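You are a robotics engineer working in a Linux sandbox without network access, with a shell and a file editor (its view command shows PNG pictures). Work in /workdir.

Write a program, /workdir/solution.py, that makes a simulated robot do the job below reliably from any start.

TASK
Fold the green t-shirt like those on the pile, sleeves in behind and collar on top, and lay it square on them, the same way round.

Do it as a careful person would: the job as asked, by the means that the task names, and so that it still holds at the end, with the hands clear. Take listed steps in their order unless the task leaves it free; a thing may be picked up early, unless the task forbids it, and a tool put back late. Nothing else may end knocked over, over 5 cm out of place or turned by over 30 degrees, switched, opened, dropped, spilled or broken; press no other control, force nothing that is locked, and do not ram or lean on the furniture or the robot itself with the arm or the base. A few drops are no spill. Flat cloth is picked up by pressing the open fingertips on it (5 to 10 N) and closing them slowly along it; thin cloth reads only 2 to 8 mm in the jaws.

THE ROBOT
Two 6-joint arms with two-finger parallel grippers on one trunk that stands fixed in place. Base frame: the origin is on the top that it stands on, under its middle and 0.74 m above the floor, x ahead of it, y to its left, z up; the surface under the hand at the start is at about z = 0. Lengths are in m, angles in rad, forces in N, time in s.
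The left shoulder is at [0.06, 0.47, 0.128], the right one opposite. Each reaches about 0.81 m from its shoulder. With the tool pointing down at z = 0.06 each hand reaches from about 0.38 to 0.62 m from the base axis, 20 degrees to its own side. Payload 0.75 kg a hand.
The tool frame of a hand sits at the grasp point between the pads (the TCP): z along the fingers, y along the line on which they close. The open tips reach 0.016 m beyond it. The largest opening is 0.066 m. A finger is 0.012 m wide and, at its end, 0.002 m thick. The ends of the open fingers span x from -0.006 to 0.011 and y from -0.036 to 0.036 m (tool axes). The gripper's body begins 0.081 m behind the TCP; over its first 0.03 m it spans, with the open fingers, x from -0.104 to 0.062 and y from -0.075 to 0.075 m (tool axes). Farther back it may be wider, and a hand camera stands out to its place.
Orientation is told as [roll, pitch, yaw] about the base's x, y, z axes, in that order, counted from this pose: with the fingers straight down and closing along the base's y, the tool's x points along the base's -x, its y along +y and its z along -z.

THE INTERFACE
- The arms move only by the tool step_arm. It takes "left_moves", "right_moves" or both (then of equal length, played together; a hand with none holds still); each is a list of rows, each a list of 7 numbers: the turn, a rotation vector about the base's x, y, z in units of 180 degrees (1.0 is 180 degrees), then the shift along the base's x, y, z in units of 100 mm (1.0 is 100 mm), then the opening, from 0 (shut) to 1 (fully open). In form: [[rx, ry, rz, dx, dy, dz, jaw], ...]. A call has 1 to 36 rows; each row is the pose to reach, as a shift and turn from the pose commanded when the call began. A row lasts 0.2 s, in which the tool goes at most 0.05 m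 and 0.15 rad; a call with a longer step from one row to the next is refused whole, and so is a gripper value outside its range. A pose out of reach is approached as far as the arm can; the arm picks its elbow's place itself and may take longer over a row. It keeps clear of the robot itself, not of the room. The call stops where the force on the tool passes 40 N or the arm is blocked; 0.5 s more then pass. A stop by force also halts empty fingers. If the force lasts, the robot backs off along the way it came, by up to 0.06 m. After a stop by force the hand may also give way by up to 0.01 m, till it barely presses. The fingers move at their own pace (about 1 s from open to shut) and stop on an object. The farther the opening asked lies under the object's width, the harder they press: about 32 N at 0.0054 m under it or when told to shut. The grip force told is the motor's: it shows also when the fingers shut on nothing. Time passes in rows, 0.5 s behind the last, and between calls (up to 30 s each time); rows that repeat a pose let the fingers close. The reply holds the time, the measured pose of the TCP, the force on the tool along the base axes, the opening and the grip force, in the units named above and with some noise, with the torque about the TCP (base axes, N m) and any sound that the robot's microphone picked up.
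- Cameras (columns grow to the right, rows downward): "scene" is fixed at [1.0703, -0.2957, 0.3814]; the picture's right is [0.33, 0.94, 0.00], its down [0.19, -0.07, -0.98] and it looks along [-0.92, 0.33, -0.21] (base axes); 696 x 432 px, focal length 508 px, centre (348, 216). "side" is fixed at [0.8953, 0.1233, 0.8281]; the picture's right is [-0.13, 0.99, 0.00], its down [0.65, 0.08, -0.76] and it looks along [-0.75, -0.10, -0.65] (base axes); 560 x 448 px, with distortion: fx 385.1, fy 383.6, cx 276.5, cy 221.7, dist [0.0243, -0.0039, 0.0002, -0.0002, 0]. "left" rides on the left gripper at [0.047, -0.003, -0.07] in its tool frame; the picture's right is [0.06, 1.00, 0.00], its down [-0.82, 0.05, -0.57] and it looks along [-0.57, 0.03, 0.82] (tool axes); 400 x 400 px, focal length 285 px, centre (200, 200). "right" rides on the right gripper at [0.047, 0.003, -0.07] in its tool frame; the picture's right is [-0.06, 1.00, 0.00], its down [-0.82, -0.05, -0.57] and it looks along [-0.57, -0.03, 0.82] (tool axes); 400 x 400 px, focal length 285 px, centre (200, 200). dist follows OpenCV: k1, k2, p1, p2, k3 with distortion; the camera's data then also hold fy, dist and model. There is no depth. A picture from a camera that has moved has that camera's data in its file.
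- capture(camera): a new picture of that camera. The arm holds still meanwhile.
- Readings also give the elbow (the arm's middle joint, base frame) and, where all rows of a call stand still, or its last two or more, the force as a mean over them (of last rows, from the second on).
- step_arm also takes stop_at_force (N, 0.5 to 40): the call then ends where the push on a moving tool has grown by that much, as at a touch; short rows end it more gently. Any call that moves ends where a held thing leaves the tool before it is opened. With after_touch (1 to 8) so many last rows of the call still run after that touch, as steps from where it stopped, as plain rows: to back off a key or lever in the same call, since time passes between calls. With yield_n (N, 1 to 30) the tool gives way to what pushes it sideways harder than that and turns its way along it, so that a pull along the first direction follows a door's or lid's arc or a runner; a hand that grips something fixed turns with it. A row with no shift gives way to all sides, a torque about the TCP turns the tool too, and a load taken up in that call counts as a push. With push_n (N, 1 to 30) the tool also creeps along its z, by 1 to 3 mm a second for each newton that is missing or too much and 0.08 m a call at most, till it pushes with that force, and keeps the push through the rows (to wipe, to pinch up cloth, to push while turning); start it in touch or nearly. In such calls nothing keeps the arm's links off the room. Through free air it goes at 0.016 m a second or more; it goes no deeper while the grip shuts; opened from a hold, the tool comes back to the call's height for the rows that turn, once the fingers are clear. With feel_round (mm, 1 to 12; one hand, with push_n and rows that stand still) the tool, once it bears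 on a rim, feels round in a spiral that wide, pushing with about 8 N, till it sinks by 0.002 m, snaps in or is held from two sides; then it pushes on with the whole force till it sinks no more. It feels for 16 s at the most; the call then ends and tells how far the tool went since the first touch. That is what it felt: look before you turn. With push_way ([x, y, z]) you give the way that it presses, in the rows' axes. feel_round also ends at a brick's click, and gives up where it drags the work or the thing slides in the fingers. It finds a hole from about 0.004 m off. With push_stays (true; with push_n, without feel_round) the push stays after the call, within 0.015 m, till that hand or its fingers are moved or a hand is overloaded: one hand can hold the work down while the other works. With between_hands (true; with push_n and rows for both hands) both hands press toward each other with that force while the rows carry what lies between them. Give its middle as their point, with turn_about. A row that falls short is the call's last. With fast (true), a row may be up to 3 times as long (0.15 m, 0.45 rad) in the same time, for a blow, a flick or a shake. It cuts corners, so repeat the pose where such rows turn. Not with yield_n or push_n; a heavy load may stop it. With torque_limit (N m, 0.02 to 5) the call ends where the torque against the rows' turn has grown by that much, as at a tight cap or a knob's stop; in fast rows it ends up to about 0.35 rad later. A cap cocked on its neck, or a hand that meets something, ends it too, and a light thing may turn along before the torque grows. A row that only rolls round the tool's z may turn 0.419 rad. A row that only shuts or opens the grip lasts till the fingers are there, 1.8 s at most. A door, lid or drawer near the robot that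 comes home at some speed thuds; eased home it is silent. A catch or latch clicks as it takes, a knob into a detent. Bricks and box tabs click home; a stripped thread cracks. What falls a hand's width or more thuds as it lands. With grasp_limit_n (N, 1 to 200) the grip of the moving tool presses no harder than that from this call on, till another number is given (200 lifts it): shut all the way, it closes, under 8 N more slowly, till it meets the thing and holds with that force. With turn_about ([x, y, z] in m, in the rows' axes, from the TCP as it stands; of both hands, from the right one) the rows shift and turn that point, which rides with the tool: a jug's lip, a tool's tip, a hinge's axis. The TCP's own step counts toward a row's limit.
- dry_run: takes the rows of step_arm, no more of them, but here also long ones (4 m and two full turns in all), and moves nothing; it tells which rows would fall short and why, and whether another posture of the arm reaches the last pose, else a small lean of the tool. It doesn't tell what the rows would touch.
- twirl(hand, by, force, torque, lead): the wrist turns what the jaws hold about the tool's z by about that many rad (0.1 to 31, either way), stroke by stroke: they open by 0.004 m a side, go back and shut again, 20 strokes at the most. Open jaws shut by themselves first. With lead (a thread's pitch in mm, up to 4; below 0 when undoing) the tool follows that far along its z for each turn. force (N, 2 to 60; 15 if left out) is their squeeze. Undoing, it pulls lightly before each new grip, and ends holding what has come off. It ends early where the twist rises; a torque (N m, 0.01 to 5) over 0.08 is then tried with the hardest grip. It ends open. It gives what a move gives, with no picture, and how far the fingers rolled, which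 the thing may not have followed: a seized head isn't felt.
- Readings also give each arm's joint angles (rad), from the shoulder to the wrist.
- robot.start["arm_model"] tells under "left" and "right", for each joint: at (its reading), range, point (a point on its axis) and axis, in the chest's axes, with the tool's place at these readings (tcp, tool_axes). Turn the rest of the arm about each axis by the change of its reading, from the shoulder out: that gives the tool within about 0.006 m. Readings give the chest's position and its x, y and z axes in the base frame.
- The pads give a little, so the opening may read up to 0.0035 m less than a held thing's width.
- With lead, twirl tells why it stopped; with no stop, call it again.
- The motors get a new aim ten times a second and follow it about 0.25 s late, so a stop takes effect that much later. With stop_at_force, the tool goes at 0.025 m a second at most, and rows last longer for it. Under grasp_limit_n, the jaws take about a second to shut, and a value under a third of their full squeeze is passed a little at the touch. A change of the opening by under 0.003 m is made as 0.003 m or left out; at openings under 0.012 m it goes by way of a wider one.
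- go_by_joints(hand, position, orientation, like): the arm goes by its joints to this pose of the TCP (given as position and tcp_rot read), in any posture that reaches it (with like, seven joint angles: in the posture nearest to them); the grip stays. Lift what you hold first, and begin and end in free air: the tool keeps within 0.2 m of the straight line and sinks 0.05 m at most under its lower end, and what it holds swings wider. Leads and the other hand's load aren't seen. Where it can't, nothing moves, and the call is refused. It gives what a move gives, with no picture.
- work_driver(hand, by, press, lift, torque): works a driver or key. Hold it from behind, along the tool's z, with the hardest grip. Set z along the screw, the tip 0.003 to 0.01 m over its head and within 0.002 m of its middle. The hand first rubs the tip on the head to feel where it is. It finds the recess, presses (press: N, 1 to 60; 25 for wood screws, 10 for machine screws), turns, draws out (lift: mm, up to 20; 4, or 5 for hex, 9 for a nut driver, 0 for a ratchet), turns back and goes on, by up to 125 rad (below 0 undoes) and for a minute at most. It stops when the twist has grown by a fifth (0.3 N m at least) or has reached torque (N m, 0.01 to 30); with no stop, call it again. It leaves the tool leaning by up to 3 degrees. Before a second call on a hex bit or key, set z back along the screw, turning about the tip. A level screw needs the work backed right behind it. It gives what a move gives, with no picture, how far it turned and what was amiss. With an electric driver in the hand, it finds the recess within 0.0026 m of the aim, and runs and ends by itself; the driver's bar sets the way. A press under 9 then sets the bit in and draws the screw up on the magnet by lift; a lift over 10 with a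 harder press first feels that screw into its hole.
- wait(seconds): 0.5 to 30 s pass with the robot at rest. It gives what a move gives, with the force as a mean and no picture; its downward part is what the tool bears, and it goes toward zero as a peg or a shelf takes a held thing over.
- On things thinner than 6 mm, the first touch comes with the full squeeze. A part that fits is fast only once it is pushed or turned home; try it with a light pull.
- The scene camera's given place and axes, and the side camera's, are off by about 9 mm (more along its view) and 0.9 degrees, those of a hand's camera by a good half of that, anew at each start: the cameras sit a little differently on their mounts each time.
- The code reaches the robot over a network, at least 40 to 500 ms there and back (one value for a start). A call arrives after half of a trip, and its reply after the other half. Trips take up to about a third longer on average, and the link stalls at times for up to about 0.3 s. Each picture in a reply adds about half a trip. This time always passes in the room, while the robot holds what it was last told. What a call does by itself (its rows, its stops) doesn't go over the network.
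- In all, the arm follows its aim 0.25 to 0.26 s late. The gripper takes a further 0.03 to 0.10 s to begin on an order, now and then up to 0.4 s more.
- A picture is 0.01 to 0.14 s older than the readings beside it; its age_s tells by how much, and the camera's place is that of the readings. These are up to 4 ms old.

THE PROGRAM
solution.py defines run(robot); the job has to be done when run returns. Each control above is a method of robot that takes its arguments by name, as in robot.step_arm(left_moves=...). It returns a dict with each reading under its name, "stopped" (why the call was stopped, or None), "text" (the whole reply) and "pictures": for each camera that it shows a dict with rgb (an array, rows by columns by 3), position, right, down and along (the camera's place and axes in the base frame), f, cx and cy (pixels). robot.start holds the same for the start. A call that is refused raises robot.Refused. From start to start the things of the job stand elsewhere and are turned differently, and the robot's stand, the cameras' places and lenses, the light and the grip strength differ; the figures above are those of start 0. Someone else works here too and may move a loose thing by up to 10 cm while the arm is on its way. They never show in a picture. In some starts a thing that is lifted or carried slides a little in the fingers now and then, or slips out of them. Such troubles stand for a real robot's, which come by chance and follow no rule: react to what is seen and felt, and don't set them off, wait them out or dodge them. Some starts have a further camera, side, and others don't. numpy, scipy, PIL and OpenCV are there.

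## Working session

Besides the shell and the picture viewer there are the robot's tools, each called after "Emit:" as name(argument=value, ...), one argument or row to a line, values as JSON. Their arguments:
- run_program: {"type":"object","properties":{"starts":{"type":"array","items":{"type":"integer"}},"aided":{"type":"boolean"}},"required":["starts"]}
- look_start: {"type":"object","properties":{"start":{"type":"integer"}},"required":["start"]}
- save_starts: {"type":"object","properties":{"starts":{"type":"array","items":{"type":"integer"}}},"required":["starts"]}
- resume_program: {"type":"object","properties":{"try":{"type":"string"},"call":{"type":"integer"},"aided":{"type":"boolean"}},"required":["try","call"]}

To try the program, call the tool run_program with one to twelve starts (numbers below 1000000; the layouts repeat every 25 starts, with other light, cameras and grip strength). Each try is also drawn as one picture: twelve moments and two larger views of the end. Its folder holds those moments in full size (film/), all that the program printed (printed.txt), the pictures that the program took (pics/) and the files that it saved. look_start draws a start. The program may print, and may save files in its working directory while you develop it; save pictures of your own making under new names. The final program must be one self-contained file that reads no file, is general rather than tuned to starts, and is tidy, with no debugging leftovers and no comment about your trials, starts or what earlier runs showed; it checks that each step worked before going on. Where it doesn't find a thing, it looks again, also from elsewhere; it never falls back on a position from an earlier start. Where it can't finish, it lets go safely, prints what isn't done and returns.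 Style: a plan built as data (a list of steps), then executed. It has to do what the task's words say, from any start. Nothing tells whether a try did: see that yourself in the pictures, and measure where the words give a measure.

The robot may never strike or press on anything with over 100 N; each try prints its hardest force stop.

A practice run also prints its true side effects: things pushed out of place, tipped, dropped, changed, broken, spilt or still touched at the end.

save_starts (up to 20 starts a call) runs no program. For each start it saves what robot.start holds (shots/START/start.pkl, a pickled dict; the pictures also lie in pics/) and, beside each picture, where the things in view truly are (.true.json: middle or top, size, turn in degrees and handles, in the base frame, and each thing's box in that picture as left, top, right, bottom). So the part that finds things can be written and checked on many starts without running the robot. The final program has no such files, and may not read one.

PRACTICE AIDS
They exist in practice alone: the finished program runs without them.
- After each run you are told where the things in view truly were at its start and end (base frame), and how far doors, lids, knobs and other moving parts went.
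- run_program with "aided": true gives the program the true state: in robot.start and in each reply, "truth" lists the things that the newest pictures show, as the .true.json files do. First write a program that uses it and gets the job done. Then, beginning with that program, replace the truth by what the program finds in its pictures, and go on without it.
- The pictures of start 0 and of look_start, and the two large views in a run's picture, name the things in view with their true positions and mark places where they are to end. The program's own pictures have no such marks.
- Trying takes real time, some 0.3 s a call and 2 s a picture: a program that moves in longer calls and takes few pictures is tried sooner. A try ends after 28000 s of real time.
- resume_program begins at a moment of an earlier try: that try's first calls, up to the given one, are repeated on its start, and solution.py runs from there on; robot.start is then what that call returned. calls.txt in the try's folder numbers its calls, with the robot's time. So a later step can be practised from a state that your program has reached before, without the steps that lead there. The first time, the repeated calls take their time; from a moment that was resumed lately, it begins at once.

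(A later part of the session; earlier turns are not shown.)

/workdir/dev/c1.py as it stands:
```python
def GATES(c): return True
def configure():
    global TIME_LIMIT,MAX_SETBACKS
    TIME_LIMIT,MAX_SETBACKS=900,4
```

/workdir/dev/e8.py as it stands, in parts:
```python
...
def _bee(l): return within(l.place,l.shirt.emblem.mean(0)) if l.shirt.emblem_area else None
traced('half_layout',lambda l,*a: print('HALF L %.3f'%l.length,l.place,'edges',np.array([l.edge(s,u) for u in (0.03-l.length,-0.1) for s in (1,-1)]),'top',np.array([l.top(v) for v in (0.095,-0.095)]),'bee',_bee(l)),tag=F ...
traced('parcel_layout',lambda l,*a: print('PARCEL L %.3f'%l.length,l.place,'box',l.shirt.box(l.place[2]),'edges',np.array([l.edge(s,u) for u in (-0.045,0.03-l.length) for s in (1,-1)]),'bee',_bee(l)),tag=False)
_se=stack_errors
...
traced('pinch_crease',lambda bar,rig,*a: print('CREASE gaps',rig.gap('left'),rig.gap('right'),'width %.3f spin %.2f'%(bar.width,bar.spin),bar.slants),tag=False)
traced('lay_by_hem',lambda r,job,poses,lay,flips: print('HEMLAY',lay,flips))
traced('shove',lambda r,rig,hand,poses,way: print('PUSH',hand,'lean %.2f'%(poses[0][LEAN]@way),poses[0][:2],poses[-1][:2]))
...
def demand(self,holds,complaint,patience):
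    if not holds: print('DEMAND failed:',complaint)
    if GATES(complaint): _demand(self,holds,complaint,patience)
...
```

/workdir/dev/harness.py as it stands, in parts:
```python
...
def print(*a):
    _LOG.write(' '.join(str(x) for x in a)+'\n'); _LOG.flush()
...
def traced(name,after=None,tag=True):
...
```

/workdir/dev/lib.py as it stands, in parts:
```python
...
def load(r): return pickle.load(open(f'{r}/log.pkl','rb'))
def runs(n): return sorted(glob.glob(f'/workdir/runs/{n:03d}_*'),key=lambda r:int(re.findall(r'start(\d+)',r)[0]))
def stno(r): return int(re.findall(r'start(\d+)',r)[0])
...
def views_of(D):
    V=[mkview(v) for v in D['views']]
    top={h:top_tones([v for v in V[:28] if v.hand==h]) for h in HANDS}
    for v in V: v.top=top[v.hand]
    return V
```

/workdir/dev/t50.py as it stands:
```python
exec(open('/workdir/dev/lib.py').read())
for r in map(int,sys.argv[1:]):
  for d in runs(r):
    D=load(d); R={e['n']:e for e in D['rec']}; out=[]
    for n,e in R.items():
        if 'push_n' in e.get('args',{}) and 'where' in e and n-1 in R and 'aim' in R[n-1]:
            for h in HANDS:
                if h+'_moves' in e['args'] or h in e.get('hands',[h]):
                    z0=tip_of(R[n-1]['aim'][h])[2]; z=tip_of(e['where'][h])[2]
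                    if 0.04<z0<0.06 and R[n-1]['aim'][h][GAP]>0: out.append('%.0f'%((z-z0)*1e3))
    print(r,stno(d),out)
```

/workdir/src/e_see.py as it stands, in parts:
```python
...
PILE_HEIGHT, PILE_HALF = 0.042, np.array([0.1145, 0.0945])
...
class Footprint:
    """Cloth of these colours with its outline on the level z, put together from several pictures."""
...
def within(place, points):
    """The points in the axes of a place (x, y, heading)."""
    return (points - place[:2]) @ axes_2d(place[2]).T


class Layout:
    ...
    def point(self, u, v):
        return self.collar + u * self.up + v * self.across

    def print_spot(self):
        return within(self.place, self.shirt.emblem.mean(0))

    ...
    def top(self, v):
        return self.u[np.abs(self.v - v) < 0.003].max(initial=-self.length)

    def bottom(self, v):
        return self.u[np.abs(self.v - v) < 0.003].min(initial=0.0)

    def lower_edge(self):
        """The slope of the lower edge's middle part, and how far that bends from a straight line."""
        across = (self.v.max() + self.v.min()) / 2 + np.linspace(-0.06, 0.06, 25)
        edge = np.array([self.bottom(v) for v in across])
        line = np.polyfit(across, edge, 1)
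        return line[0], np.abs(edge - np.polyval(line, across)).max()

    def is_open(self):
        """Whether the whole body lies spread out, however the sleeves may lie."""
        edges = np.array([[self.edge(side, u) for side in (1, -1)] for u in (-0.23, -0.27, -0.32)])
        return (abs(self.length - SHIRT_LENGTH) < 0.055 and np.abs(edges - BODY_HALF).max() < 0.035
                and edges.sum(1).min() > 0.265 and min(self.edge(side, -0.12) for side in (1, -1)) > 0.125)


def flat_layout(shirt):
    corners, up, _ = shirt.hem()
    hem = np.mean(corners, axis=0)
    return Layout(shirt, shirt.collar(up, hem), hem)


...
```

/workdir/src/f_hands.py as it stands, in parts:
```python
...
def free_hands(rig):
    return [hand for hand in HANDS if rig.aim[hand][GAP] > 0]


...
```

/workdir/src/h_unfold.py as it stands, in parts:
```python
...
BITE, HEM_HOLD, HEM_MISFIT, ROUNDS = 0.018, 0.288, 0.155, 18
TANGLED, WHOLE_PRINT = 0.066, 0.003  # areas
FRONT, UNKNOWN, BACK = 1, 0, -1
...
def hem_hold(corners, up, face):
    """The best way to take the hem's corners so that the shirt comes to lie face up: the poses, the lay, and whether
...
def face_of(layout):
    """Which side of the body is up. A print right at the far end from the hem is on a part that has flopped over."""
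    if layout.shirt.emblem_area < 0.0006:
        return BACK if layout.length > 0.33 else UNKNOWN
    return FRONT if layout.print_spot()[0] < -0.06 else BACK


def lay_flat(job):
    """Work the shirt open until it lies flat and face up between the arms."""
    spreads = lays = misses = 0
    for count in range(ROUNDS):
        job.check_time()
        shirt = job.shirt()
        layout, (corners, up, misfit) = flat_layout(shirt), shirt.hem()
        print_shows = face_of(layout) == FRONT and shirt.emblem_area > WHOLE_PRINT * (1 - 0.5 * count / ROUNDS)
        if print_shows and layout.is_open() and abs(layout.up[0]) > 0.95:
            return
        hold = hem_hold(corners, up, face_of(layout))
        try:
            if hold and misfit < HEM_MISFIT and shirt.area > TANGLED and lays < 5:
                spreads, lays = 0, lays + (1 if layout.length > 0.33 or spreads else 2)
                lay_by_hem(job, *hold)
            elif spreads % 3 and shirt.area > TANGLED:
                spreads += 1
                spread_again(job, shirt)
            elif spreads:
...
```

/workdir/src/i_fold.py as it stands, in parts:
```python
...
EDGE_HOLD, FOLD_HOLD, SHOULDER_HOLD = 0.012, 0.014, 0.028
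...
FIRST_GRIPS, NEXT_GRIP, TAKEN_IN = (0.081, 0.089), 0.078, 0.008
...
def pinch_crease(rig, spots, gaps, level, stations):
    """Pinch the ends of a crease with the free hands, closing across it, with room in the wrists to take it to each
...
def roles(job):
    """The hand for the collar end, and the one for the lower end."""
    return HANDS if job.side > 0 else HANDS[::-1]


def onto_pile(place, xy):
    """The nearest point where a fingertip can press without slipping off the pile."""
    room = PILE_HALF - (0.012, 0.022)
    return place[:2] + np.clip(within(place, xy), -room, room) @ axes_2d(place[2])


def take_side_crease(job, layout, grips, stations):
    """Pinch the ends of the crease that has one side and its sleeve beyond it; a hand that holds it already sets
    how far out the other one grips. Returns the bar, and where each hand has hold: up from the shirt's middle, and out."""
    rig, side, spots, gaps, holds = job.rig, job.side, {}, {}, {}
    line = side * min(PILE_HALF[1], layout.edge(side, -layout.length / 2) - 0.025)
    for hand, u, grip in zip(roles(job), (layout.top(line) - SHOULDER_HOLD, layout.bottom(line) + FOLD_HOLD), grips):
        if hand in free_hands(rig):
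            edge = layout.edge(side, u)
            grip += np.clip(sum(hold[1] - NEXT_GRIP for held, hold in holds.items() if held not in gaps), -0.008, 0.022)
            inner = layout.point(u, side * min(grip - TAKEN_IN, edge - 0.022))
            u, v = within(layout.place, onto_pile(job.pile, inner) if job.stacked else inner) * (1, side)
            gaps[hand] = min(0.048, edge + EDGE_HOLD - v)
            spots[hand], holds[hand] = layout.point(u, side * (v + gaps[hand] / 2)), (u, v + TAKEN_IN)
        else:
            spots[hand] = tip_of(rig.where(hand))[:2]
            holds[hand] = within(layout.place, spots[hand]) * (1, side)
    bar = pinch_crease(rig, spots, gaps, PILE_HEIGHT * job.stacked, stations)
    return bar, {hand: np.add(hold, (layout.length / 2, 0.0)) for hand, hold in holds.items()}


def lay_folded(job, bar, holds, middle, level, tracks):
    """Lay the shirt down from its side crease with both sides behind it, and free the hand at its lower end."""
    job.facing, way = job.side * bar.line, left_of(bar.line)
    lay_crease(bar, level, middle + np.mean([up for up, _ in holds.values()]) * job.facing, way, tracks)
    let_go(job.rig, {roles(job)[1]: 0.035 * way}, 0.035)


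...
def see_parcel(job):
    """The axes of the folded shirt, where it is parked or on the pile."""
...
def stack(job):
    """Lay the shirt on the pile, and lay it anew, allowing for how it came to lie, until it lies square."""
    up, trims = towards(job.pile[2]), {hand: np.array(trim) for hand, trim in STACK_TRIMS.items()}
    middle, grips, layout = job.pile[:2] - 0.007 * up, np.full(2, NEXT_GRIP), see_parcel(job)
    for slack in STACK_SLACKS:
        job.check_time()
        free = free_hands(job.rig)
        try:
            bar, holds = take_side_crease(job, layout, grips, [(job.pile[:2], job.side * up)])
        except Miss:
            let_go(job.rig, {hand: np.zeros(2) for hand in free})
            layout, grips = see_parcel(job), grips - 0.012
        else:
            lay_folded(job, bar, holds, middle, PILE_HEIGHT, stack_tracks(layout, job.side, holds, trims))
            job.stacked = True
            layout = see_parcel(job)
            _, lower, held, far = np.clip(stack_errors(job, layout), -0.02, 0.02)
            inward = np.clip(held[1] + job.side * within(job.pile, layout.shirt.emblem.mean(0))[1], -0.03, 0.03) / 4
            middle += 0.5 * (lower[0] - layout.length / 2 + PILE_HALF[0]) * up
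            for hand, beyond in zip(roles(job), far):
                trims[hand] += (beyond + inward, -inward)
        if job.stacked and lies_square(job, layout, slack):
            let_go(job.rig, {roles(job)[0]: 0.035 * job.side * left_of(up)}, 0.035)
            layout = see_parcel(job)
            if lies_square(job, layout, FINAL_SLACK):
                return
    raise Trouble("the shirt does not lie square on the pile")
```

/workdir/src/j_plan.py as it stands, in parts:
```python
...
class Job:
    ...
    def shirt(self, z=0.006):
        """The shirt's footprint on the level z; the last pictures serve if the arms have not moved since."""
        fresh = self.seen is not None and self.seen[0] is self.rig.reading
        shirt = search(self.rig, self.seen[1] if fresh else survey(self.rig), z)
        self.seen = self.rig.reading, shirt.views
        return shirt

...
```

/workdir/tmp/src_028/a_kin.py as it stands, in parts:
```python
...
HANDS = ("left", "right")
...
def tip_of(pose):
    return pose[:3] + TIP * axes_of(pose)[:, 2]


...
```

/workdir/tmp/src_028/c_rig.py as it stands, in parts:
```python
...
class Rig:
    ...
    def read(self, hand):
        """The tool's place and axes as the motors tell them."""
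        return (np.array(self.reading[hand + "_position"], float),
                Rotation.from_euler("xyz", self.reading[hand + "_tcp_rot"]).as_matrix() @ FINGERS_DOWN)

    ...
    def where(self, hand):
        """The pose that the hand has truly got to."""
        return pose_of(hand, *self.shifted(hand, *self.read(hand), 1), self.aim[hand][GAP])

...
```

```bash
cd /workdir && sed -i "s/if h+'_moves' in e\['args'\] or h in e.get('hands',\[h\]):/if h in e['aim'] and h in R[n-1]['aim']:/" dev/t50.py && python dev/t50.py 27 28; cat dev/harness.py | head -80; cat dev/mockrun.py
```

```text
27 126 []
27 127 ['-10', '-7', '-6', '-27']
27 129 []
27 130 ['-12']
27 131 ['-1', '-5', '-5', '-6']
27 132 ['-8', '-17', '-7', '1']
27 133 []
27 135 ['-1', '-1', '-1', '4']
27 138 ['-3']
27 141 []
27 142 []
27 144 ['-1', '-3']
28 129 []
28 130 []
28 131 ['-2', '-8']
28 145 ['-3', '-16']
28 146 ['-3', '-4', '-6', '-6', '-3']
28 147 ['-40', '-36', '-8', '2']
28 148 ['-44', '-6', '-36', '1', '-39']
28 149 ['-2']
28 153 ['-2', '3']
28 157 ['-3', '-2', '-31']
28 158 []
28 162 []

import time as _time, pickle as _pickle, builtins as _b, os as _os
np.set_printoptions(precision=3,suppress=True,linewidth=220)
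_LOG=open('log.txt','w'); _W0=_time.time(); REC=[]
ST=int(re.findall(r'start(\d+)',_os.getcwd())[0]) if '_start' in _os.getcwd() else 0
def print(*a):
    _LOG.write(' '.join(str(x) for x in a)+'\n'); _LOG.flush()
class Spy:
    def __init__(s,robot):
        global SPY
        SPY=s; s._r=robot; s.start=robot.start; s.Refused=robot.Refused; s.n=0; s.rig=None; s.truth=robot.start.get('truth')
    def __getattr__(s,name):
        def call(**k):
            res=getattr(s._r,name)(**k); s.n+=1
            if res.get('truth'): s.truth=res['truth']
            e={a:b for a,b in res.items() if a not in('text','pictures')}; e.update(call=name,n=s.n,args={a:b for a,b in k.items() if 'moves' not in a}); REC.append(e)
            if name!='capture':
                hs=[h for h in HANDS if h+'_moves' in k]
                print(f"  #{s.n} [{_time.time()-_W0:.0f}s t={res.get('t')}] rows={len(k[hs[0]+'_moves']) if hs else ''} {e['args']}",*[f"| {h[0]} {res[h+'_position']} F{res[h+'_force']} gap {res[h+'_finger_gap']}" for h in hs])
                extra=[l[:150] for l in res.get('text','').split('\n') if l and not l.startswith(('t:','left_','right_','chest','stops so far','left joints','right joints'))]
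                if extra: print('      TEXT',extra)
            return res
        return call
    def shirt(s):
        t=[x for x in (s.truth or []) if 'green' in x['name']]
        return t[0] if t else None
def tru():
    t=SPY.shirt()
    if t: print('   TRUTH',t['own_corners'],t['neck'],t['lies_open'],t['top_z'])
def slabs(): print('   SLABS',[(x['centre'],x.get('yaw')) for x in SPY.truth or [] if 'folded' in x['name']])
VIEWS=[]; TAG=['']
_look=Rig.look
def _spy_look(self,hand):
    v=_look(self,hand); VIEWS.append(dict(n=self.robot.n,hand=hand,joints=v.joints,rgb=v.rgb,focal=v.focal,centre=v.centre,mount=v.mount,mount_axes=v.mount_axes,error=self.error[hand].copy(),top=v.top,truth=self.robot.truth,tag=TAG[0])); return v
Rig.look=_spy_look
_play=Rig.play
def _spy_play(self,rows,loaded=False,**o):
    r=_play(self,rows,loaded,**o)
    if r: print('      ENDED',r)
    REC[-1]['aim']={h:rows[h][-1] for h in rows}; REC[-1]['where']={h:self.where(h) for h in HANDS}
    print('       off(mm)',*[f"{h[0]} {((self.where(h)-rows[h][-1])[:3]*1000).round(0)} aim {rows[h][-1]}" for h in rows])
    return r
Rig.play=_spy_play
def dump(**k): _pickle.dump(dict(rec=REC,views=VIEWS,**k),open('log.pkl','wb'))
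def traced(name,after=None,tag=True):
    f=globals()[name]
    def g(*a,**k):
        print('>>',name,*[x for x in a if isinstance(x,(np.ndarray,float,int,str)) and np.size(x)<8])
        if tag: TAG[0]=name
        try: r=f(*a,**k)
        except Trouble as e:
            print('!!',name,repr(e)); raise
        if after: after(r,*a)
        return r
    globals()[name]=g
import os,sys; os.chdir('/workdir/tmp')
src=open('/workdir/dev/mock.py').read().split('\n',1)[1]
exec(open('/workdir/solution.py').read()); exec(src); VERB=False
F=int(sys.argv[1]); HOME=np.array([0.307,0.483,3.16]) if F==2 else np.array([0.293,-0.383,0.02]); STATE=dict(pile=HOME); ST=3 if F==2 else 94
if 'ERRS' in globals(): ERRS[ST]={h:[0]*12 for h in HANDS}
def tour(rig): return []
def top_tones(v): return PLAIN_TOP
def calibrate(v): return {h:np.zeros(12) for h in HANDS},500
def bee(f,pl,u=-0.14): f.emblem=(pl[:2]+u*towards(pl[2]))[None]; f.emblem_area=0.003; return f
def pilefoot(pl): return bee(foot(PARCEL,pl),pl,-0.03)
_fp=first_push
def first_push(*a):
    p=_fp(*a)
    if p: STATE['pile']=pushed(a[0],p)
    return p
_FP=Footprint
def scene():
    t=TAG[0]; STATE[t]=STATE.get(t,0)+1; a=math.pi*(F==2); place=np.r_[0.18 if F==2 else 0.565,0,a]
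    if t in('clear_lane',''): return foot(PARCEL,np.r_[0.3,0,0.5])
    if t=='spread_by_ends': return foot(sym([(0.13,0.08),(-0.13,0.24)]),np.r_[0.33,0,0.1])
    if t=='spread_again': return foot(FLAT,place)
    if t=='lay_by_hem' or t=='fold_in_half': return bee(foot(FLAT,place),place)
    if t=='fold_sides' and STATE[t]==1: pl=np.r_[np.array([0.315,0])-0.04*(3-2*F)*left_of(towards(a))+0.111*towards(a),a]; return bee(foot(HALFF,pl),pl)
    return pilefoot(np.r_[PARKING,(3-2*F)*math.pi/2])
def FP(views,z=0.006,colours=(GREEN,)):
    if ORANGE in colours or z>0.052: f=pilefoot(STATE['pile']+[0,0.017*(TAG[0]=='stack'),0]); f.views=views; return f
    f=scene() if len(views)>1 or TAG[0] in('stack','fold_sides') else foot(PARCEL,np.r_[0.33,0,0.5]); f.views=views; return f
class Footprint(_FP):
    def __new__(cls,*a,**k): return FP(*a,**k) if a else object.__new__(_FP)
run(Mock())
```

```bash
cd /workdir && python - <<'E'
p='src/i_fold.py'; s=open(p).read()
def rep(a,b,new):
    global s
    i=s.index(a); j=s.index(b,i); s=s[:i]+new+s[j:]
rep("def take_side_crease","def lay_folded",'''def hold_of(job, layout, hand):
    """Where a hand's fingertips are in the shirt's axes, with v counted toward the held crease."""
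    return within(layout.place, tip_of(job.rig.where(hand))[:2]) * (1, job.side)


def take_side_crease(job, layout, grips, stations):
    """Pinch the ends of the crease that has one side and its sleeve beyond it. Returns the bar, and where each hand
    has hold: how far up from the shirt's middle, and how far out."""
    rig, side, level, spots, gaps, holds = job.rig, job.side, PILE_HEIGHT * job.stacked, {}, {}, {}
    line = side * min(PILE_HALF[1], layout.edge(side, -layout.length / 2) - 0.025)
    for hand, u, grip in zip(roles(job), (layout.top(line) - SHOULDER_HOLD, layout.bottom(line) + FOLD_HOLD), grips):
        if hand in free_hands(rig):
            edge = layout.edge(side, u)
            inner = layout.point(u, side * min(grip - TAKEN_IN, edge - 0.022))
            u, v = within(layout.place, onto_pile(job.pile, inner) if job.stacked else inner) * (1, side)
            gaps[hand] = min(0.048, edge + EDGE_HOLD - v)
            spots[hand], holds[hand] = layout.point(u, side * (v + gaps[hand] / 2)), (u, v + TAKEN_IN)
        else:
            spots[hand], holds[hand] = tip_of(rig.where(hand))[:2], hold_of(job, layout, hand)
    try:
        bar = pinch_crease(rig, spots, gaps, level, stations)
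    finally:
        job.demand(all(tip_of(rig.aim[hand])[Z] > level - 0.02 for hand in HANDS), "a finger slid off the pile", 4)
    return bar, {hand: (u + layout.length / 2, v) for hand, (u, v) in holds.items()}


''')
s=s.replace('''    middle, grips, layout = job.pile[:2] - 0.007 * up, np.full(2, NEXT_GRIP), see_parcel(job)
''','''    middle, inset, layout = job.pile[:2] - 0.007 * up, 0.0, see_parcel(job)
''')
s=s.replace('''        try:
            bar, holds = take_side_crease(job, layout, grips, [(job.pile[:2], job.side * up)])
''','''        grip = NEXT_GRIP if len(free) > 1 else np.clip(hold_of(job, layout, roles(job)[0])[1], 0.07, 0.1)
        try:
            bar, holds = take_side_crease(job, layout, [grip - inset] * 2, [(job.pile[:2], job.side * up)])
''')
s=s.replace("layout, grips = see_parcel(job), grips - 0.012","layout, inset = see_parcel(job), inset + 0.012")
open(p,'w').write(s)
p='src/h_unfold.py'; s=open(p).read()
old=s[s.index("        print_shows = face_of"):s.index("        hold = hem_hold(")]
new='''        lenience = count / ROUNDS
        if (face_of(layout) == FRONT and layout.is_open() and abs(layout.up[0]) > 0.95
                and shirt.emblem_area > WHOLE_PRINT * (1 - lenience / 2)
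                and abs(layout.print_spot()[1]) < 0.022 * (1 + lenience)):
            return
'''
s=s.replace(old,new); open(p,'w').write(s)
s=open('dev/e8.py').read()
s=s.replace("traced('lay_by_hem'","traced('stack_tracks',lambda r,l,side,holds,trims: print('HOLDS',{h:np.array(x) for h,x in holds.items()},trims,'edge',l.lower_edge()),tag=False)\ntraced('lay_by_hem'")
s=s.replace("'bee',_bee(l)),tag=False)\n_se","'bee',_bee(l),'lower',np.array(l.lower_edge())),tag=False)\n_se")
open('dev/e8.py','w').write(s)
E
cat dev/mk.sh; dev/mk.sh dev/e8.py dev/c1.py; for k in 1 2; do OMP_NUM_THREADS=1 python dev/mockrun.py $k; grep "setback\|not done\|CRASH\|END\|HOLDS\|STACKERR\|CREASE\|DEMAND\|Error" tmp/log.txt | cut -c1-250; done
```

```text
#!/bin/bash
cd /workdir && cat src/[a-y]_*.py dev/harness.py "$@" > solution.py && python -c "import ast;ast.parse(open('solution.py').read())" && python -m pyflakes solution.py 2>/dev/null | grep -v "unused\|redefin" ; date
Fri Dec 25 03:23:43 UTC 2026
CREASE gaps 0.003 0.003 width 0.280 spin 0.00 {'left': np.float64(0.0), 'right': np.float64(0.0)}
CREASE gaps 0.003 0.003 width 0.164 spin 1.62 {'left': np.float64(0.15), 'right': np.float64(0.35)}
CREASE gaps 0.003 0.003 width 0.172 spin -1.61 {'left': np.float64(0.15), 'right': np.float64(0.35)}
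HOLDS {'left': array([0.075, 0.076]), 'right': array([-0.097,  0.076])} {'left': array([0.007, 0.003]), 'right': array([-0.017, -0.003])} edge (np.float64(0.01745595006607465), np.float64(9.077094034470878e-06))
STACKERR False 0.016 [ -4.  -4.  -1.   2.  21.  21. -13. -17.] bee [-0.032  0.018] beyond 0.022 pile [ 0.317  0.023 -0.092]
CREASE gaps 0.003 0.003 width 0.173 spin 0.08 {'left': np.float64(0.15), 'right': np.float64(0.15)}
HOLDS {'left': array([0.074, 0.067]), 'right': array([-0.099,  0.061])} {'left': array([ 0.001, -0.004]), 'right': array([-0.026, -0.01 ])} edge (np.float64(0.004568226713953668), np.float64(0.0008997400297582614))
STACKERR False 0.018 [ -4.  -4.  -1.   2.  21.  21. -13. -17.] bee [-0.032  0.018] beyond 0.022 pile [ 0.317  0.023 -0.092]
CREASE gaps 0.003 0.003 width 0.175 spin 0.17 {'left': np.float64(0.15), 'right': np.float64(0.15)}
HOLDS {'left': array([0.073, 0.051]), 'right': array([-0.099,  0.061])} {'left': array([-0.004, -0.012]), 'right': array([-0.035, -0.018])} edge (np.float64(0.004568226713953668), np.float64(0.0008997400297582614))
STACKERR False 0.02 [ -4.  -4.  -1.   2.  21.  21. -13. -17.] bee [-0.032  0.018] beyond 0.022 pile [ 0.317  0.023 -0.092]
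CREASE gaps 0.003 0.003 width 0.181 spin 0.31 {'left': np.float64(0.15), 'right': np.float64(0.15)}
HOLDS {'left': array([0.075, 0.026]), 'right': array([-0.099,  0.061])} {'left': array([-0.01 , -0.019]), 'right': array([-0.044, -0.025])} edge (np.float64(0.004568226713953668), np.float64(0.0008997400297582614))
STACKERR True 0.022 [ -4.  -4.  -1.   2.  21.  21. -13. -17.] bee [-0.032  0.018] beyond 0.022 pile [ 0.317  0.023 -0.092]
STACKERR True 0.022 [ -1.  -4.  -1.   2.  17.  21. -13. -17.] bee [-0.032  0.018] beyond 0.022 pile [ 0.317  0.023 -0.092]
END 300.0000000000001 2.2364606857299805
CREASE gaps 0.003 0.003 width 0.280 spin 0.00 {'left': np.float64(0.0), 'right': np.float64(0.0)}
CREASE gaps 0.003 0.003 width 0.164 spin 1.52 {'left': np.float64(0.15), 'right': np.float64(0.35)}
CREASE gaps 0.003 0.003 width 0.172 spin -1.57 {'left': np.float64(0.15), 'right': np.float64(0.35)}
HOLDS {'right': array([0.072, 0.08 ]), 'left': array([-0.099,  0.079])} {'left': array([0.007, 0.003]), 'right': array([-0.017, -0.003])} edge (np.float64(0.017455950066074897), np.float64(9.077094034415367e-06))
STACKERR False 0.016 [ -5.  -5.  -2.   0.  20.  20. -14. -18.] bee [-0.031 -0.018] beyond 0.020 pile [ 0.328  0.035 -3.076]
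CREASE gaps 0.003 0.003 width 0.168 spin -0.09 {'left': np.float64(0.15), 'right': np.float64(0.35)}
HOLDS {'right': array([0.071, 0.065]), 'left': array([-0.096,  0.062])} {'left': array([-0.004, -0.004]), 'right': array([-0.024, -0.01 ])} edge (np.float64(-0.015354763814245803), np.float64(0.0008453641300727732))
STACKERR False 0.018 [ -5.  -5.  -2.   0.  20.  20. -14. -18.] bee [-0.031 -0.018] beyond 0.020 pile [ 0.328  0.035 -3.076]
CREASE gaps 0.003 0.003 width 0.171 spin -0.23 {'left': np.float64(0.15), 'right': np.float64(0.35)}
HOLDS {'right': array([0.071, 0.042]), 'left': array([-0.096,  0.062])} {'left': array([-0.014, -0.012]), 'right': array([-0.03 , -0.018])} edge (np.float64(-0.015354763814245803), np.float64(0.0008453641300727732))
STACKERR False 0.02 [ -5.  -5.  -2.   0.  20.  20. -14. -18.] bee [-0.031 -0.018] beyond 0.020 pile [ 0.328  0.035 -3.076]
CREASE gaps 0.003 0.003 width 0.182 spin -0.39 {'left': np.float64(0.15), 'right': np.float64(0.35)}
HOLDS {'right': array([0.073, 0.011]), 'left': array([-0.096,  0.062])} {'left': array([-0.025, -0.019]), 'right': array([-0.037, -0.025])} edge (np.float64(-0.015354763814245803), np.float64(0.0008453641300727732))
STACKERR True 0.022 [ -5.  -5.  -2.   0.  20.  20. -14. -18.] bee [-0.031 -0.018] beyond 0.020 pile [ 0.328  0.035 -3.076]
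STACKERR True 0.022 [ -2.  -5.  -2.   0.  16.  20. -14. -18.] bee [-0.031 -0.018] beyond 0.020 pile [ 0.328  0.035 -3.076]
END 316.5999999999999 2.2782363891601562
```

```bash
cd /workdir && python dev/t47.py 26 27 28 | cut -c1-230
```

```text
26 100 -1 L 0.234 bee [-145.   -4.] neck [-6. 11.] hem [ -78.  144.  -66. -154.] ct [-48.  93.] lt [-215.   96.] g [4.4 4.4] | L 0.227 bend 2 hem u [-70. -62.] stick 9
26 102 1 L 0.223 bee [-147.    1.] neck [-5. -4.] hem [ -50.  148.  -38. -154.] ct [-52.  94.] lt [-203.   96.] g [4.6 5.7] | L 0.216 bend 2 hem u [-37. -61.] stick 8
26 103 -1 L 0.219 bee [-153.    1.] neck [ 6. -3.] hem [ -27.  139.  -25. -160.] ct [-47.  96.] lt [-197.   95.] g [6.2 3.4] | L 0.214 bend 2 hem u [-36. -25.] stick 11
26 104 -1 L 0.221 bee [-153.    4.] neck [-5.  6.] hem [ -43.  149.  -30. -154.] ct [-50.  97.] lt [-206.   97.] g [6.2 6. ] | L 0.224 bend 2 hem u [-61. -51.] stick 12
26 107 1 L 0.218 bee [-155.   -1.] neck [-9.  6.] hem [ -15.  136.  -54. -148.] ct [-39.  94.] lt [-194.   96.] g [6.3 3.8] | L 0.203 bend 3 hem u [ 15. -34.] stick 11
26 109 -1 L 0.226 bee [-153.   -6.] neck [-1.  6.] hem [ -37.  148.  -33. -155.] ct [-52.  96.] lt [-210.   96.] g [6.2 4.3] | L 0.221 bend 1 hem u [-42. -26.] stick 13
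26 111 -1 L 0.222 bee [-156.    7.] neck [-6.  5.] hem [ -48.  168.  -21. -143.] ct [-43.  94.] lt [-207.   95.] g [6.7 4.6] | L 0.219 bend 1 hem u [-38. -39.] stick 9
26 113 1 L 0.228 bee [-154.    6.] neck [-4.  6.] hem [ -37.  148.  -70. -129.] ct [-59.  95.] lt [-214.   96.] g [6.  4.5] | L 0.227 bend 7 hem u [-16. -53.] stick 11
26 114 1 L 0.222 bee [-146.    6.] neck [-3.  0.] hem [ -16.  127.  -80. -162.] ct [-47.  95.] lt [-199.   96.] g [6.7 5.9] | L 0.210 bend 3 hem u [ -3. -73.] stick 11
26 114 1 L 0.233 bee [-139.   -3.] neck [-8.  5.] hem [ -62.  134. -103. -140.] ct [-60.  96.] lt [-206.   98.] g [7.  6.5] | L 0.223 bend 4 hem u [-47. -80.] stick 9
26 115 1 L 0.222 bee [-144.    0.] neck [-3. -5.] hem [ -20.  142.  -53. -180.] ct [-45.  95.] lt [-201.   97.] g [6.4 4.2] | L 0.211 bend 3 hem u [-21. -56.] stick 9
26 118 1 L 0.228 bee [-149.   11.] neck [-5. -4.] hem [ -47.  139.  -49. -153.] ct [-52.  95.] lt [-207.   97.] g [5.8 6.7] | L 0.219 bend 1 hem u [-29. -46.] stick 10
27 126 -1 L 0.228 bee [-154.   -2.] neck [-4.  1.] hem [ -63.  152.  -60. -144.] ct [-52.  96.] lt [-210.  105.] g [4.8 3.8] | L 0.225 bend 2 hem u [-53. -47.] stick 12
27 127 1 L 0.226 bee [-154.    1.] neck [ 1. -0.] hem [ -48.  132.  -45. -157.] ct [-47.  97.] lt [-205.  107.] g [4.7 5.3] | L 0.225 bend 2 hem u [-47. -52.] stick 14
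27 130 -1 L 0.232 bee [-141.    2.] neck [ 4. 76.] hem [ -94.  138.  -87. -129.] ct [-34.  96.] lt [-226.  107.] g [4. 4.] | L 0.268 bend 7 hem u [-196. -193.] stick 10
27 130 -1 L 0.227 bee [-150.    6.] neck [-8.  2.] hem [ -49.  154.  -50. -146.] ct [-54. 100.] lt [-209.  106.] g [3.5 4. ] | L 0.211 bend 8 hem u [-93. -54.] stick 14
27 131 -1 L 0.228 bee [-158.    3.] neck [-0.  3.] hem [ -68.  146.  -29. -146.] ct [-60.  96.] lt [-216.  107.] g [6.4 3.8] | L 0.225 bend 2 hem u [-45. -56.] stick 13
27 132 1 L 0.247 bee [-140.   -5.] neck [-2. -0.] hem [-110.  143. -114. -160.] ct [-58.  97.] lt [-233.  106.] g [4.2 4.8] | L 0.275 bend 16 hem u [-140. -238.] stick 15
27 132 1 L 0.215 bee [-141.   -5.] neck [-7.  4.] hem [ -12.  136.  -56. -148.] ct [-41.  95.] lt [-197.  106.] g [6.3 4.8] | L 0.206 bend 2 hem u [  1. -38.] stick 11
27 135 -1 L 0.231 bee [-143.   -8.] neck [-0. -1.] hem [ -69.  143.  -72. -156.] ct [-49.  96.] lt [-214.  106.] g [4.2 3.3] | L 0.270 bend 18 hem u [-225. -204.] stick 14
27 138 1 L 0.232 bee [-149.    6.] neck [-8.  5.] hem [ -37.  150.  -65. -155.] ct [-57.  97.] lt [-210.  107.] g [6.1 3.5] | L 0.226 bend 2 hem u [-29. -38.] stick 12
27 141 1 L 0.216 bee [-141.   11.] neck [ 0. -4.] hem [ -34.  141.  -34. -148.] ct [-49.  98.] lt [-200.  107.] g [6.2 3.9] | L 0.214 bend 3 hem u [-23. -63.] stick 12
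27 142 -1 L 0.22 bee [-147.   -5.] neck [-11.   1.] hem [ -40.  153.  -39. -166.] ct [-45.  96.] lt [-204.  106.] g [5.8 6.1] | L 0.211 bend 3 hem u [-36. -30.] stick 7
27 144 1 L 0.224 bee [-151.   10.] neck [-9.  4.] hem [ -21.  136.  -52. -152.] ct [-42.  96.] lt [-201.  107.] g [6.5 4.3] | L 0.213 bend 2 hem u [ -4. -50.] stick 11
28 129 -1 L 0.219 bee [-147.    0.] neck [ -5. -10.] hem [ -24.  147.  -21. -155.] ct [-46.  97.] lt [-203.  106.] g [5.6 4.6] | L 0.214 bend 2 hem u [-31. -27.] stick 13
28 130 -1 L 0.215 bee [-141.    0.] neck [-8. -0.] hem [ -35.  162.  -14. -139.] ct [-49.  97.] lt [-196.  106.] g [6.  4.5] | L 0.211 bend 1 hem u [-20. -30.] stick 12
28 131 -1 L 0.222 bee [-148.  -17.] neck [-1.  4.] hem [ -56.  134.   -4. -154.] ct [-67.  95.] lt [-220.  107.] g [6.4 4.1] | L 0.206 bend 3 hem u [  2. -34.] stick 12
28 145 1 L 0.222 bee [-144.   12.] neck [-6. -6.] hem [ -18.  131.  -68. -157.] ct [-36.  97.] lt [-189.  105.] g [6.6 5.7] | L 0.214 bend 1 hem u [ -4. -50.] stick 7
28 146 -1 L 0.225 bee [-143.   -1.] neck [-11.   1.] hem [ -89.  152.  -72. -156.] ct [-47. 100.] lt [-211.  104.] g [3.4 4.7] | L 0.285 bend 15 hem u [-246. -161.] stick 9
28 146 -1 L 0.222 bee [-152.   -3.] neck [6. 1.] hem [ -41.  143.  -28. -153.] ct [-50.  94.] lt [-206.  105.] g [4.9 4.6] | L 0.230 bend 18 hem u [-81. -48.] stick 11
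28 147 1 L 0.216 bee [-151.   -6.] neck [-0.  7.] hem [ -11.  135.  -53. -169.] ct [-48.  97.] lt [-191.  106.] g [4.9 4.9] | L 0.208 bend 3 hem u [-15. -64.] stick 10
28 147 1 L 0.223 bee [-146.   -1.] neck [-1.  3.] hem [ -55.  151.  -41. -115.] ct [-47.  96.] lt [-209.  107.] g [3.8 6.1] | L 0.230 bend 9 hem u [-63. -94.] stick 10
28 148 1 L 0.211 bee [-132.  -24.] neck [ 6. 11.] hem [ -21.  113.  -56. -157.] ct [-43.  97.] lt [-185.  105.] g [5.3 4.9] | L 0.213 bend 4 hem u [-28. -55.] stick 13
28 148 1 L 0.217 bee [-149.    2.] neck [-11.   3.] hem [ -28.  157.  -46. -131.] ct [-37.  95.] lt [-201.  108.] g [4.6 5.6] | L 0.221 bend 3 hem u [ -9. -15.] stick 10
28 149 -1 L 0.222 bee [-151.    3.] neck [3. 8.] hem [ -36.  157.  -48. -143.] ct [-49.  96.] lt [-209.  107.] g [5.9 3.5] | L 0.223 bend 2 hem u [-39. -40.] stick 12
28 153 -1 L 0.227 bee [-148.   22.] neck [-4.  3.] hem [ -73.  134.  -45. -131.] ct [-54.  95.] lt [-217.  109.] g [4. 4.] | L 0.241 bend 15 hem u [-109.  -56.] stick 10
28 153 -1 L 0.218 bee [-145.    9.] neck [-12.  10.] hem [ -93.  129.  -42. -138.] ct [-43.  95.] lt [-202.  107.] g [4.3 6. ] | L 0.217 bend 4 hem u [-51. -58.] stick 11
28 157 1 L 0.218 bee [-147.   -5.] neck [-3.  1.] hem [ -24.  145.  -43. -139.] ct [-39.  98.] lt [-195.  106.] g [6.8 6.1] | L 0.212 bend 3 hem u [-16. -44.] stick 8
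28 158 -1 L 0.223 bee [-151.   -6.] neck [-2. -2.] hem [ -63.  123.  -62. -160.] ct [-49.  97.] lt [-204.  107.] g [4.6 7.3] | L 0.217 bend 2 hem u [-46. -58.] stick 10
28 162 -1 L 0.219 bee [-153.    2.] neck [-1.  1.] hem [ -33.  167.  -20. -128.] ct [-46.  96.] lt [-205.  105.] g [7.  6.3] | L 0.212 bend 2 hem u [-13. -26.] stick 11
```

```bash
cd /workdir && cat > dev/t51.py <<'E'
exec(open('/workdir/dev/lib.py').read())
rows=[]
for r in map(int,sys.argv[1:]):
  for d in runs(r):
    D=load(d); V=views_of(D); R={e['n']:e for e in D['rec']}; L=open(d+'/log.txt').read().split('\n'); n=0; st=0
    for i,l in enumerate(L):
        m=re.match(r'  #(\d+)',l)
        if m: n=int(m[1])
        if l.startswith('SHIRT'): sn=int(re.findall(r'#(\d+)',l)[0])
        if l.startswith('>> fold_in_half'): st=1
        if l.startswith('CREASE') and st==1:
            vs=[v for v in V if sn-2<v.n<=sn]; f=Footprint(vs,0.006); lay=flat_layout(f)
            t=[x for x in vs[-1].truth if 'green' in x['name']][0]
            hem=within(lay.place,np.array(t['own_corners'])[:2,:2]); hem=hem[np.argsort(-hem[:,1])]
            tips=np.array([within(lay.place,tip_of(R[n]['where'][h])[:2]) for h in HANDS]); tips=tips[np.argsort(-tips[:,1])]
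            fin=[tip_of(R[n+2]['where'][h]) for h in HANDS]; hang=[tip_of(R[n+1]['where'][h]) for h in HANDS]
            face=np.sign(lay.up[0]); bee=lay.print_spot(); st=2
        if l.startswith('HALF') and st==2:
            place=np.array([float(x) for x in re.findall(r'\[([^\]]*)\]',l)[0].split()]); Lh=float(l.split()[2]); st=0
            t=[x for v in V if v.n==sn for x in v.truth if 'green' in x['name']][0]
            h2=within(place,np.array(t['own_corners'])[:2,:2]); h2=h2[np.argsort(-h2[:,1])]
            under=tips[:,0]-hem[:,0]; got=h2[:,0]+Lh
            rows.append(np.r_[face,hem[:,0],tips[:,0],under,got,got-under,Lh,bee[0],hang[0][2],hang[1][2]]*1e3)
            print(r,stno(d),int(face),'hem',(hem[:,0]*1e3).round(0),'tips',(tips[:,0]*1e3).round(0),'under',(under*1e3).round(0),'got',(got*1e3).round(0),'loss',((got-under)*1e3).round(0),'Lh %.0f bee %.0f'%(Lh*1e3,bee[0]*1e3),'hem2',(h2[:,0]*1e3).round(0),flush=True)
rows=np.array(rows)
for f in (1,-1): print(f,np.median(rows[rows[:,0]*f>0],0).round(0))
E
python dev/t51.py 26 27 28
```

```text
26 100 1 hem [-422. -408.] tips [-219. -218.] under [204. 191.] got [168. 156.] loss [-35. -35.] Lh 234 bee -130 hem2 [-66. -78.]
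26 102 1 hem [-377. -394.] tips [-219. -218.] under [158. 176.] got [173. 185.] loss [15.  9.] Lh 223 bee -144 hem2 [-50. -38.]
26 103 -1 hem [-394. -414.] tips [-223. -221.] under [171. 194.] got [194. 192.] loss [23. -2.] Lh 219 bee -154 hem2 [-25. -27.]
26 104 -1 hem [-394. -352.] tips [-219. -222.] under [175. 130.] got [168. 114.] loss [ -7. -17.] Lh 261 bee -117 hem2 [ -93. -147.]
26 104 -1 hem [-413. -421.] tips [-220. -221.] under [193. 200.] got [191. 178.] loss [ -2. -22.] Lh 221 bee -155 hem2 [-30. -43.]
26 106 1 hem [-345. -353.] tips [-220. -219.] under [124. 134.] got [155. 178.] loss [31. 44.] Lh 223 bee -125 hem2 [-68. -45.]
26 107 1 hem [-429. -404.] tips [-220. -221.] under [209. 183.] got [203. 164.] loss [ -6. -19.] Lh 218 bee -158 hem2 [-15. -54.]
26 109 1 hem [-347. -387.] tips [-220. -218.] under [126. 169.] got [193. 189.] loss [67. 20.] Lh 226 bee -152 hem2 [-33. -37.]
26 111 -1 hem [-422. -410.] tips [-221. -220.] under [202. 190.] got [201. 174.] loss [ -0. -16.] Lh 222 bee -156 hem2 [-21. -48.]
26 113 1 hem [-369. -355.] tips [-217. -221.] under [152. 134.] got [191. 158.] loss [39. 24.] Lh 228 bee -138 hem2 [-37. -70.]
26 114 1 hem [-355. -339.] tips [-219. -219.] under [136. 121.] got [206. 142.] loss [70. 22.] Lh 222 bee -146 hem2 [-16. -80.]
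26 114 1 hem [-395. -386.] tips [-217. -219.] under [178. 168.] got [171. 130.] loss [ -7. -37.] Lh 233 bee -130 hem2 [ -62. -103.]
26 115 1 hem [-421. -388.] tips [-219. -219.] under [203. 169.] got [202. 169.] loss [-0. -1.] Lh 222 bee -138 hem2 [-20. -53.]
26 118 1 hem [-397. -405.] tips [-219. -221.] under [178. 184.] got [181. 179.] loss [ 3. -5.] Lh 228 bee -148 hem2 [-47. -49.]
27 126 -1 hem [-346. -374.] tips [-207. -215.] under [139. 159.] got [143. 139.] loss [  4. -20.] Lh 254 bee -114 hem2 [-111. -115.]
27 126 -1 hem [-413. -413.] tips [-227. -225.] under [186. 188.] got [168. 165.] loss [-18. -22.] Lh 228 bee -157 hem2 [-60. -63.]
27 127 1 hem [-408. -403.] tips [-224. -222.] under [184. 181.] got [178. 181.] loss [-6.  0.] Lh 226 bee -157 hem2 [-48. -45.]
27 130 1 hem [-349. -395.] tips [-216. -216.] under [133. 179.] got [145. 138.] loss [ 12. -41.] Lh 232 bee -140 hem2 [-87. -94.]
27 130 1 hem [-348. -351.] tips [-218. -217.] under [131. 134.] got [177. 178.] loss [46. 43.] Lh 227 bee -142 hem2 [-50. -49.]
27 131 1 hem [-421. -421.] tips [-221. -226.] under [199. 195.] got [199. 160.] loss [ -0. -35.] Lh 228 bee -159 hem2 [-29. -68.]
27 132 -1 hem [-379. -362.] tips [-205. -205.] under [174. 157.] got [137. 133.] loss [-37. -23.] Lh 247 bee -110 hem2 [-110. -114.]
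27 132 1 hem [-330. -354.] tips [-214. -215.] under [116. 139.] got [203. 159.] loss [87. 19.] Lh 215 bee -134 hem2 [-12. -56.]
27 135 -1 hem [-362. -372.] tips [-208. -210.] under [154. 162.] got [159. 162.] loss [5. 0.] Lh 231 bee -118 hem2 [-72. -69.]
27 138 1 hem [-370. -338.] tips [-215. -216.] under [155. 122.] got [195. 167.] loss [40. 45.] Lh 232 bee -140 hem2 [-37. -65.]
27 141 1 hem [-334. -362.] tips [-216. -216.] under [119. 145.] got [182. 182.] loss [63. 37.] Lh 216 bee -140 hem2 [-34. -34.]
27 142 1 hem [-354. -376.] tips [-218. -216.] under [136. 160.] got [181. 180.] loss [45. 21.] Lh 220 bee -147 hem2 [-39. -40.]
27 144 1 hem [-372. -337.] tips [-218. -217.] under [154. 120.] got [203. 172.] loss [49. 53.] Lh 224 bee -140 hem2 [-21. -52.]
28 129 1 hem [-409. -347.] tips [-216. -215.] under [193. 132.] got [198. 195.] loss [ 5. 63.] Lh 219 bee -141 hem2 [-21. -24.]
28 130 1 hem [-350. -382.] tips [-202. -201.] under [148. 182.] got [201. 180.] loss [53. -2.] Lh 215 bee -127 hem2 [-14. -35.]
28 131 1 hem [-390. -412.] tips [-219. -220.] under [171. 192.] got [218. 166.] loss [ 47. -26.] Lh 222 bee -150 hem2 [ -4. -56.]
28 145 1 hem [-355. -392.] tips [-214. -215.] under [141. 176.] got [204. 154.] loss [ 63. -22.] Lh 222 bee -140 hem2 [-18. -68.]
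28 146 -1 hem [-397. -378.] tips [-216. -216.] under [181. 163.] got [153. 136.] loss [-28. -27.] Lh 225 bee -137 hem2 [-72. -89.]
28 146 1 hem [-407. -387.] tips [-217. -216.] under [189. 172.] got [194. 181.] loss [4. 9.] Lh 222 bee -152 hem2 [-28. -41.]
28 147 -1 hem [-394. -411.] tips [-221. -222.] under [173. 188.] got [205. 163.] loss [ 31. -25.] Lh 216 bee -150 hem2 [-11. -53.]
28 147 -1 hem [-375. -388.] tips [-202. -204.] under [173. 185.] got [168. 182.] loss [-5. -3.] Lh 223 bee -126 hem2 [-55. -41.]
28 148 1 hem [-399. -403.] tips [-205. -206.] under [194. 197.] got [190. 155.] loss [ -4. -42.] Lh 211 bee -131 hem2 [-21. -56.]
28 148 1 hem [-354. -362.] tips [-207. -210.] under [147. 152.] got [189. 171.] loss [42. 19.] Lh 217 bee -134 hem2 [-28. -46.]
28 149 -1 hem [-376. -398.] tips [-220. -221.] under [156. 177.] got [174. 186.] loss [18.  9.] Lh 222 bee -149 hem2 [-48. -36.]
28 153 1 hem [-389. -365.] tips [-207. -209.] under [182. 156.] got [182. 154.] loss [-1. -2.] Lh 227 bee -132 hem2 [-45. -73.]
28 153 1 hem [-378. -405.] tips [-217. -217.] under [161. 188.] got [176. 125.] loss [ 15. -63.] Lh 218 bee -143 hem2 [-42. -93.]
28 157 1 hem [-327. -357.] tips [-206. -206.] under [120. 151.] got [194. 175.] loss [73. 23.] Lh 218 bee -132 hem2 [-24. -43.]
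28 158 -1 hem [-393. -370.] tips [-213. -212.] under [180. 158.] got [170. 136.] loss [-10. -22.] Lh 235 bee -135 hem2 [-65. -99.]
28 158 -1 hem [-428. -414.] tips [-228. -225.] under [200. 189.] got [161. 160.] loss [-39. -29.] Lh 223 bee -157 hem2 [-62. -63.]
28 162 -1 hem [-396. -417.] tips [-221. -220.] under [175. 197.] got [199. 186.] loss [ 24. -11.] Lh 219 bee -152 hem2 [-20. -33.]
1 [1000. -372. -386. -217. -217.  155.  169.  191.  169.   31.    9.  222. -140.  275.  276.]
-1 [-1000.  -394.  -398.  -220.  -220.   175.   185.   168.   163.    -2.   -20.   223.  -149.   270.   273.]
```

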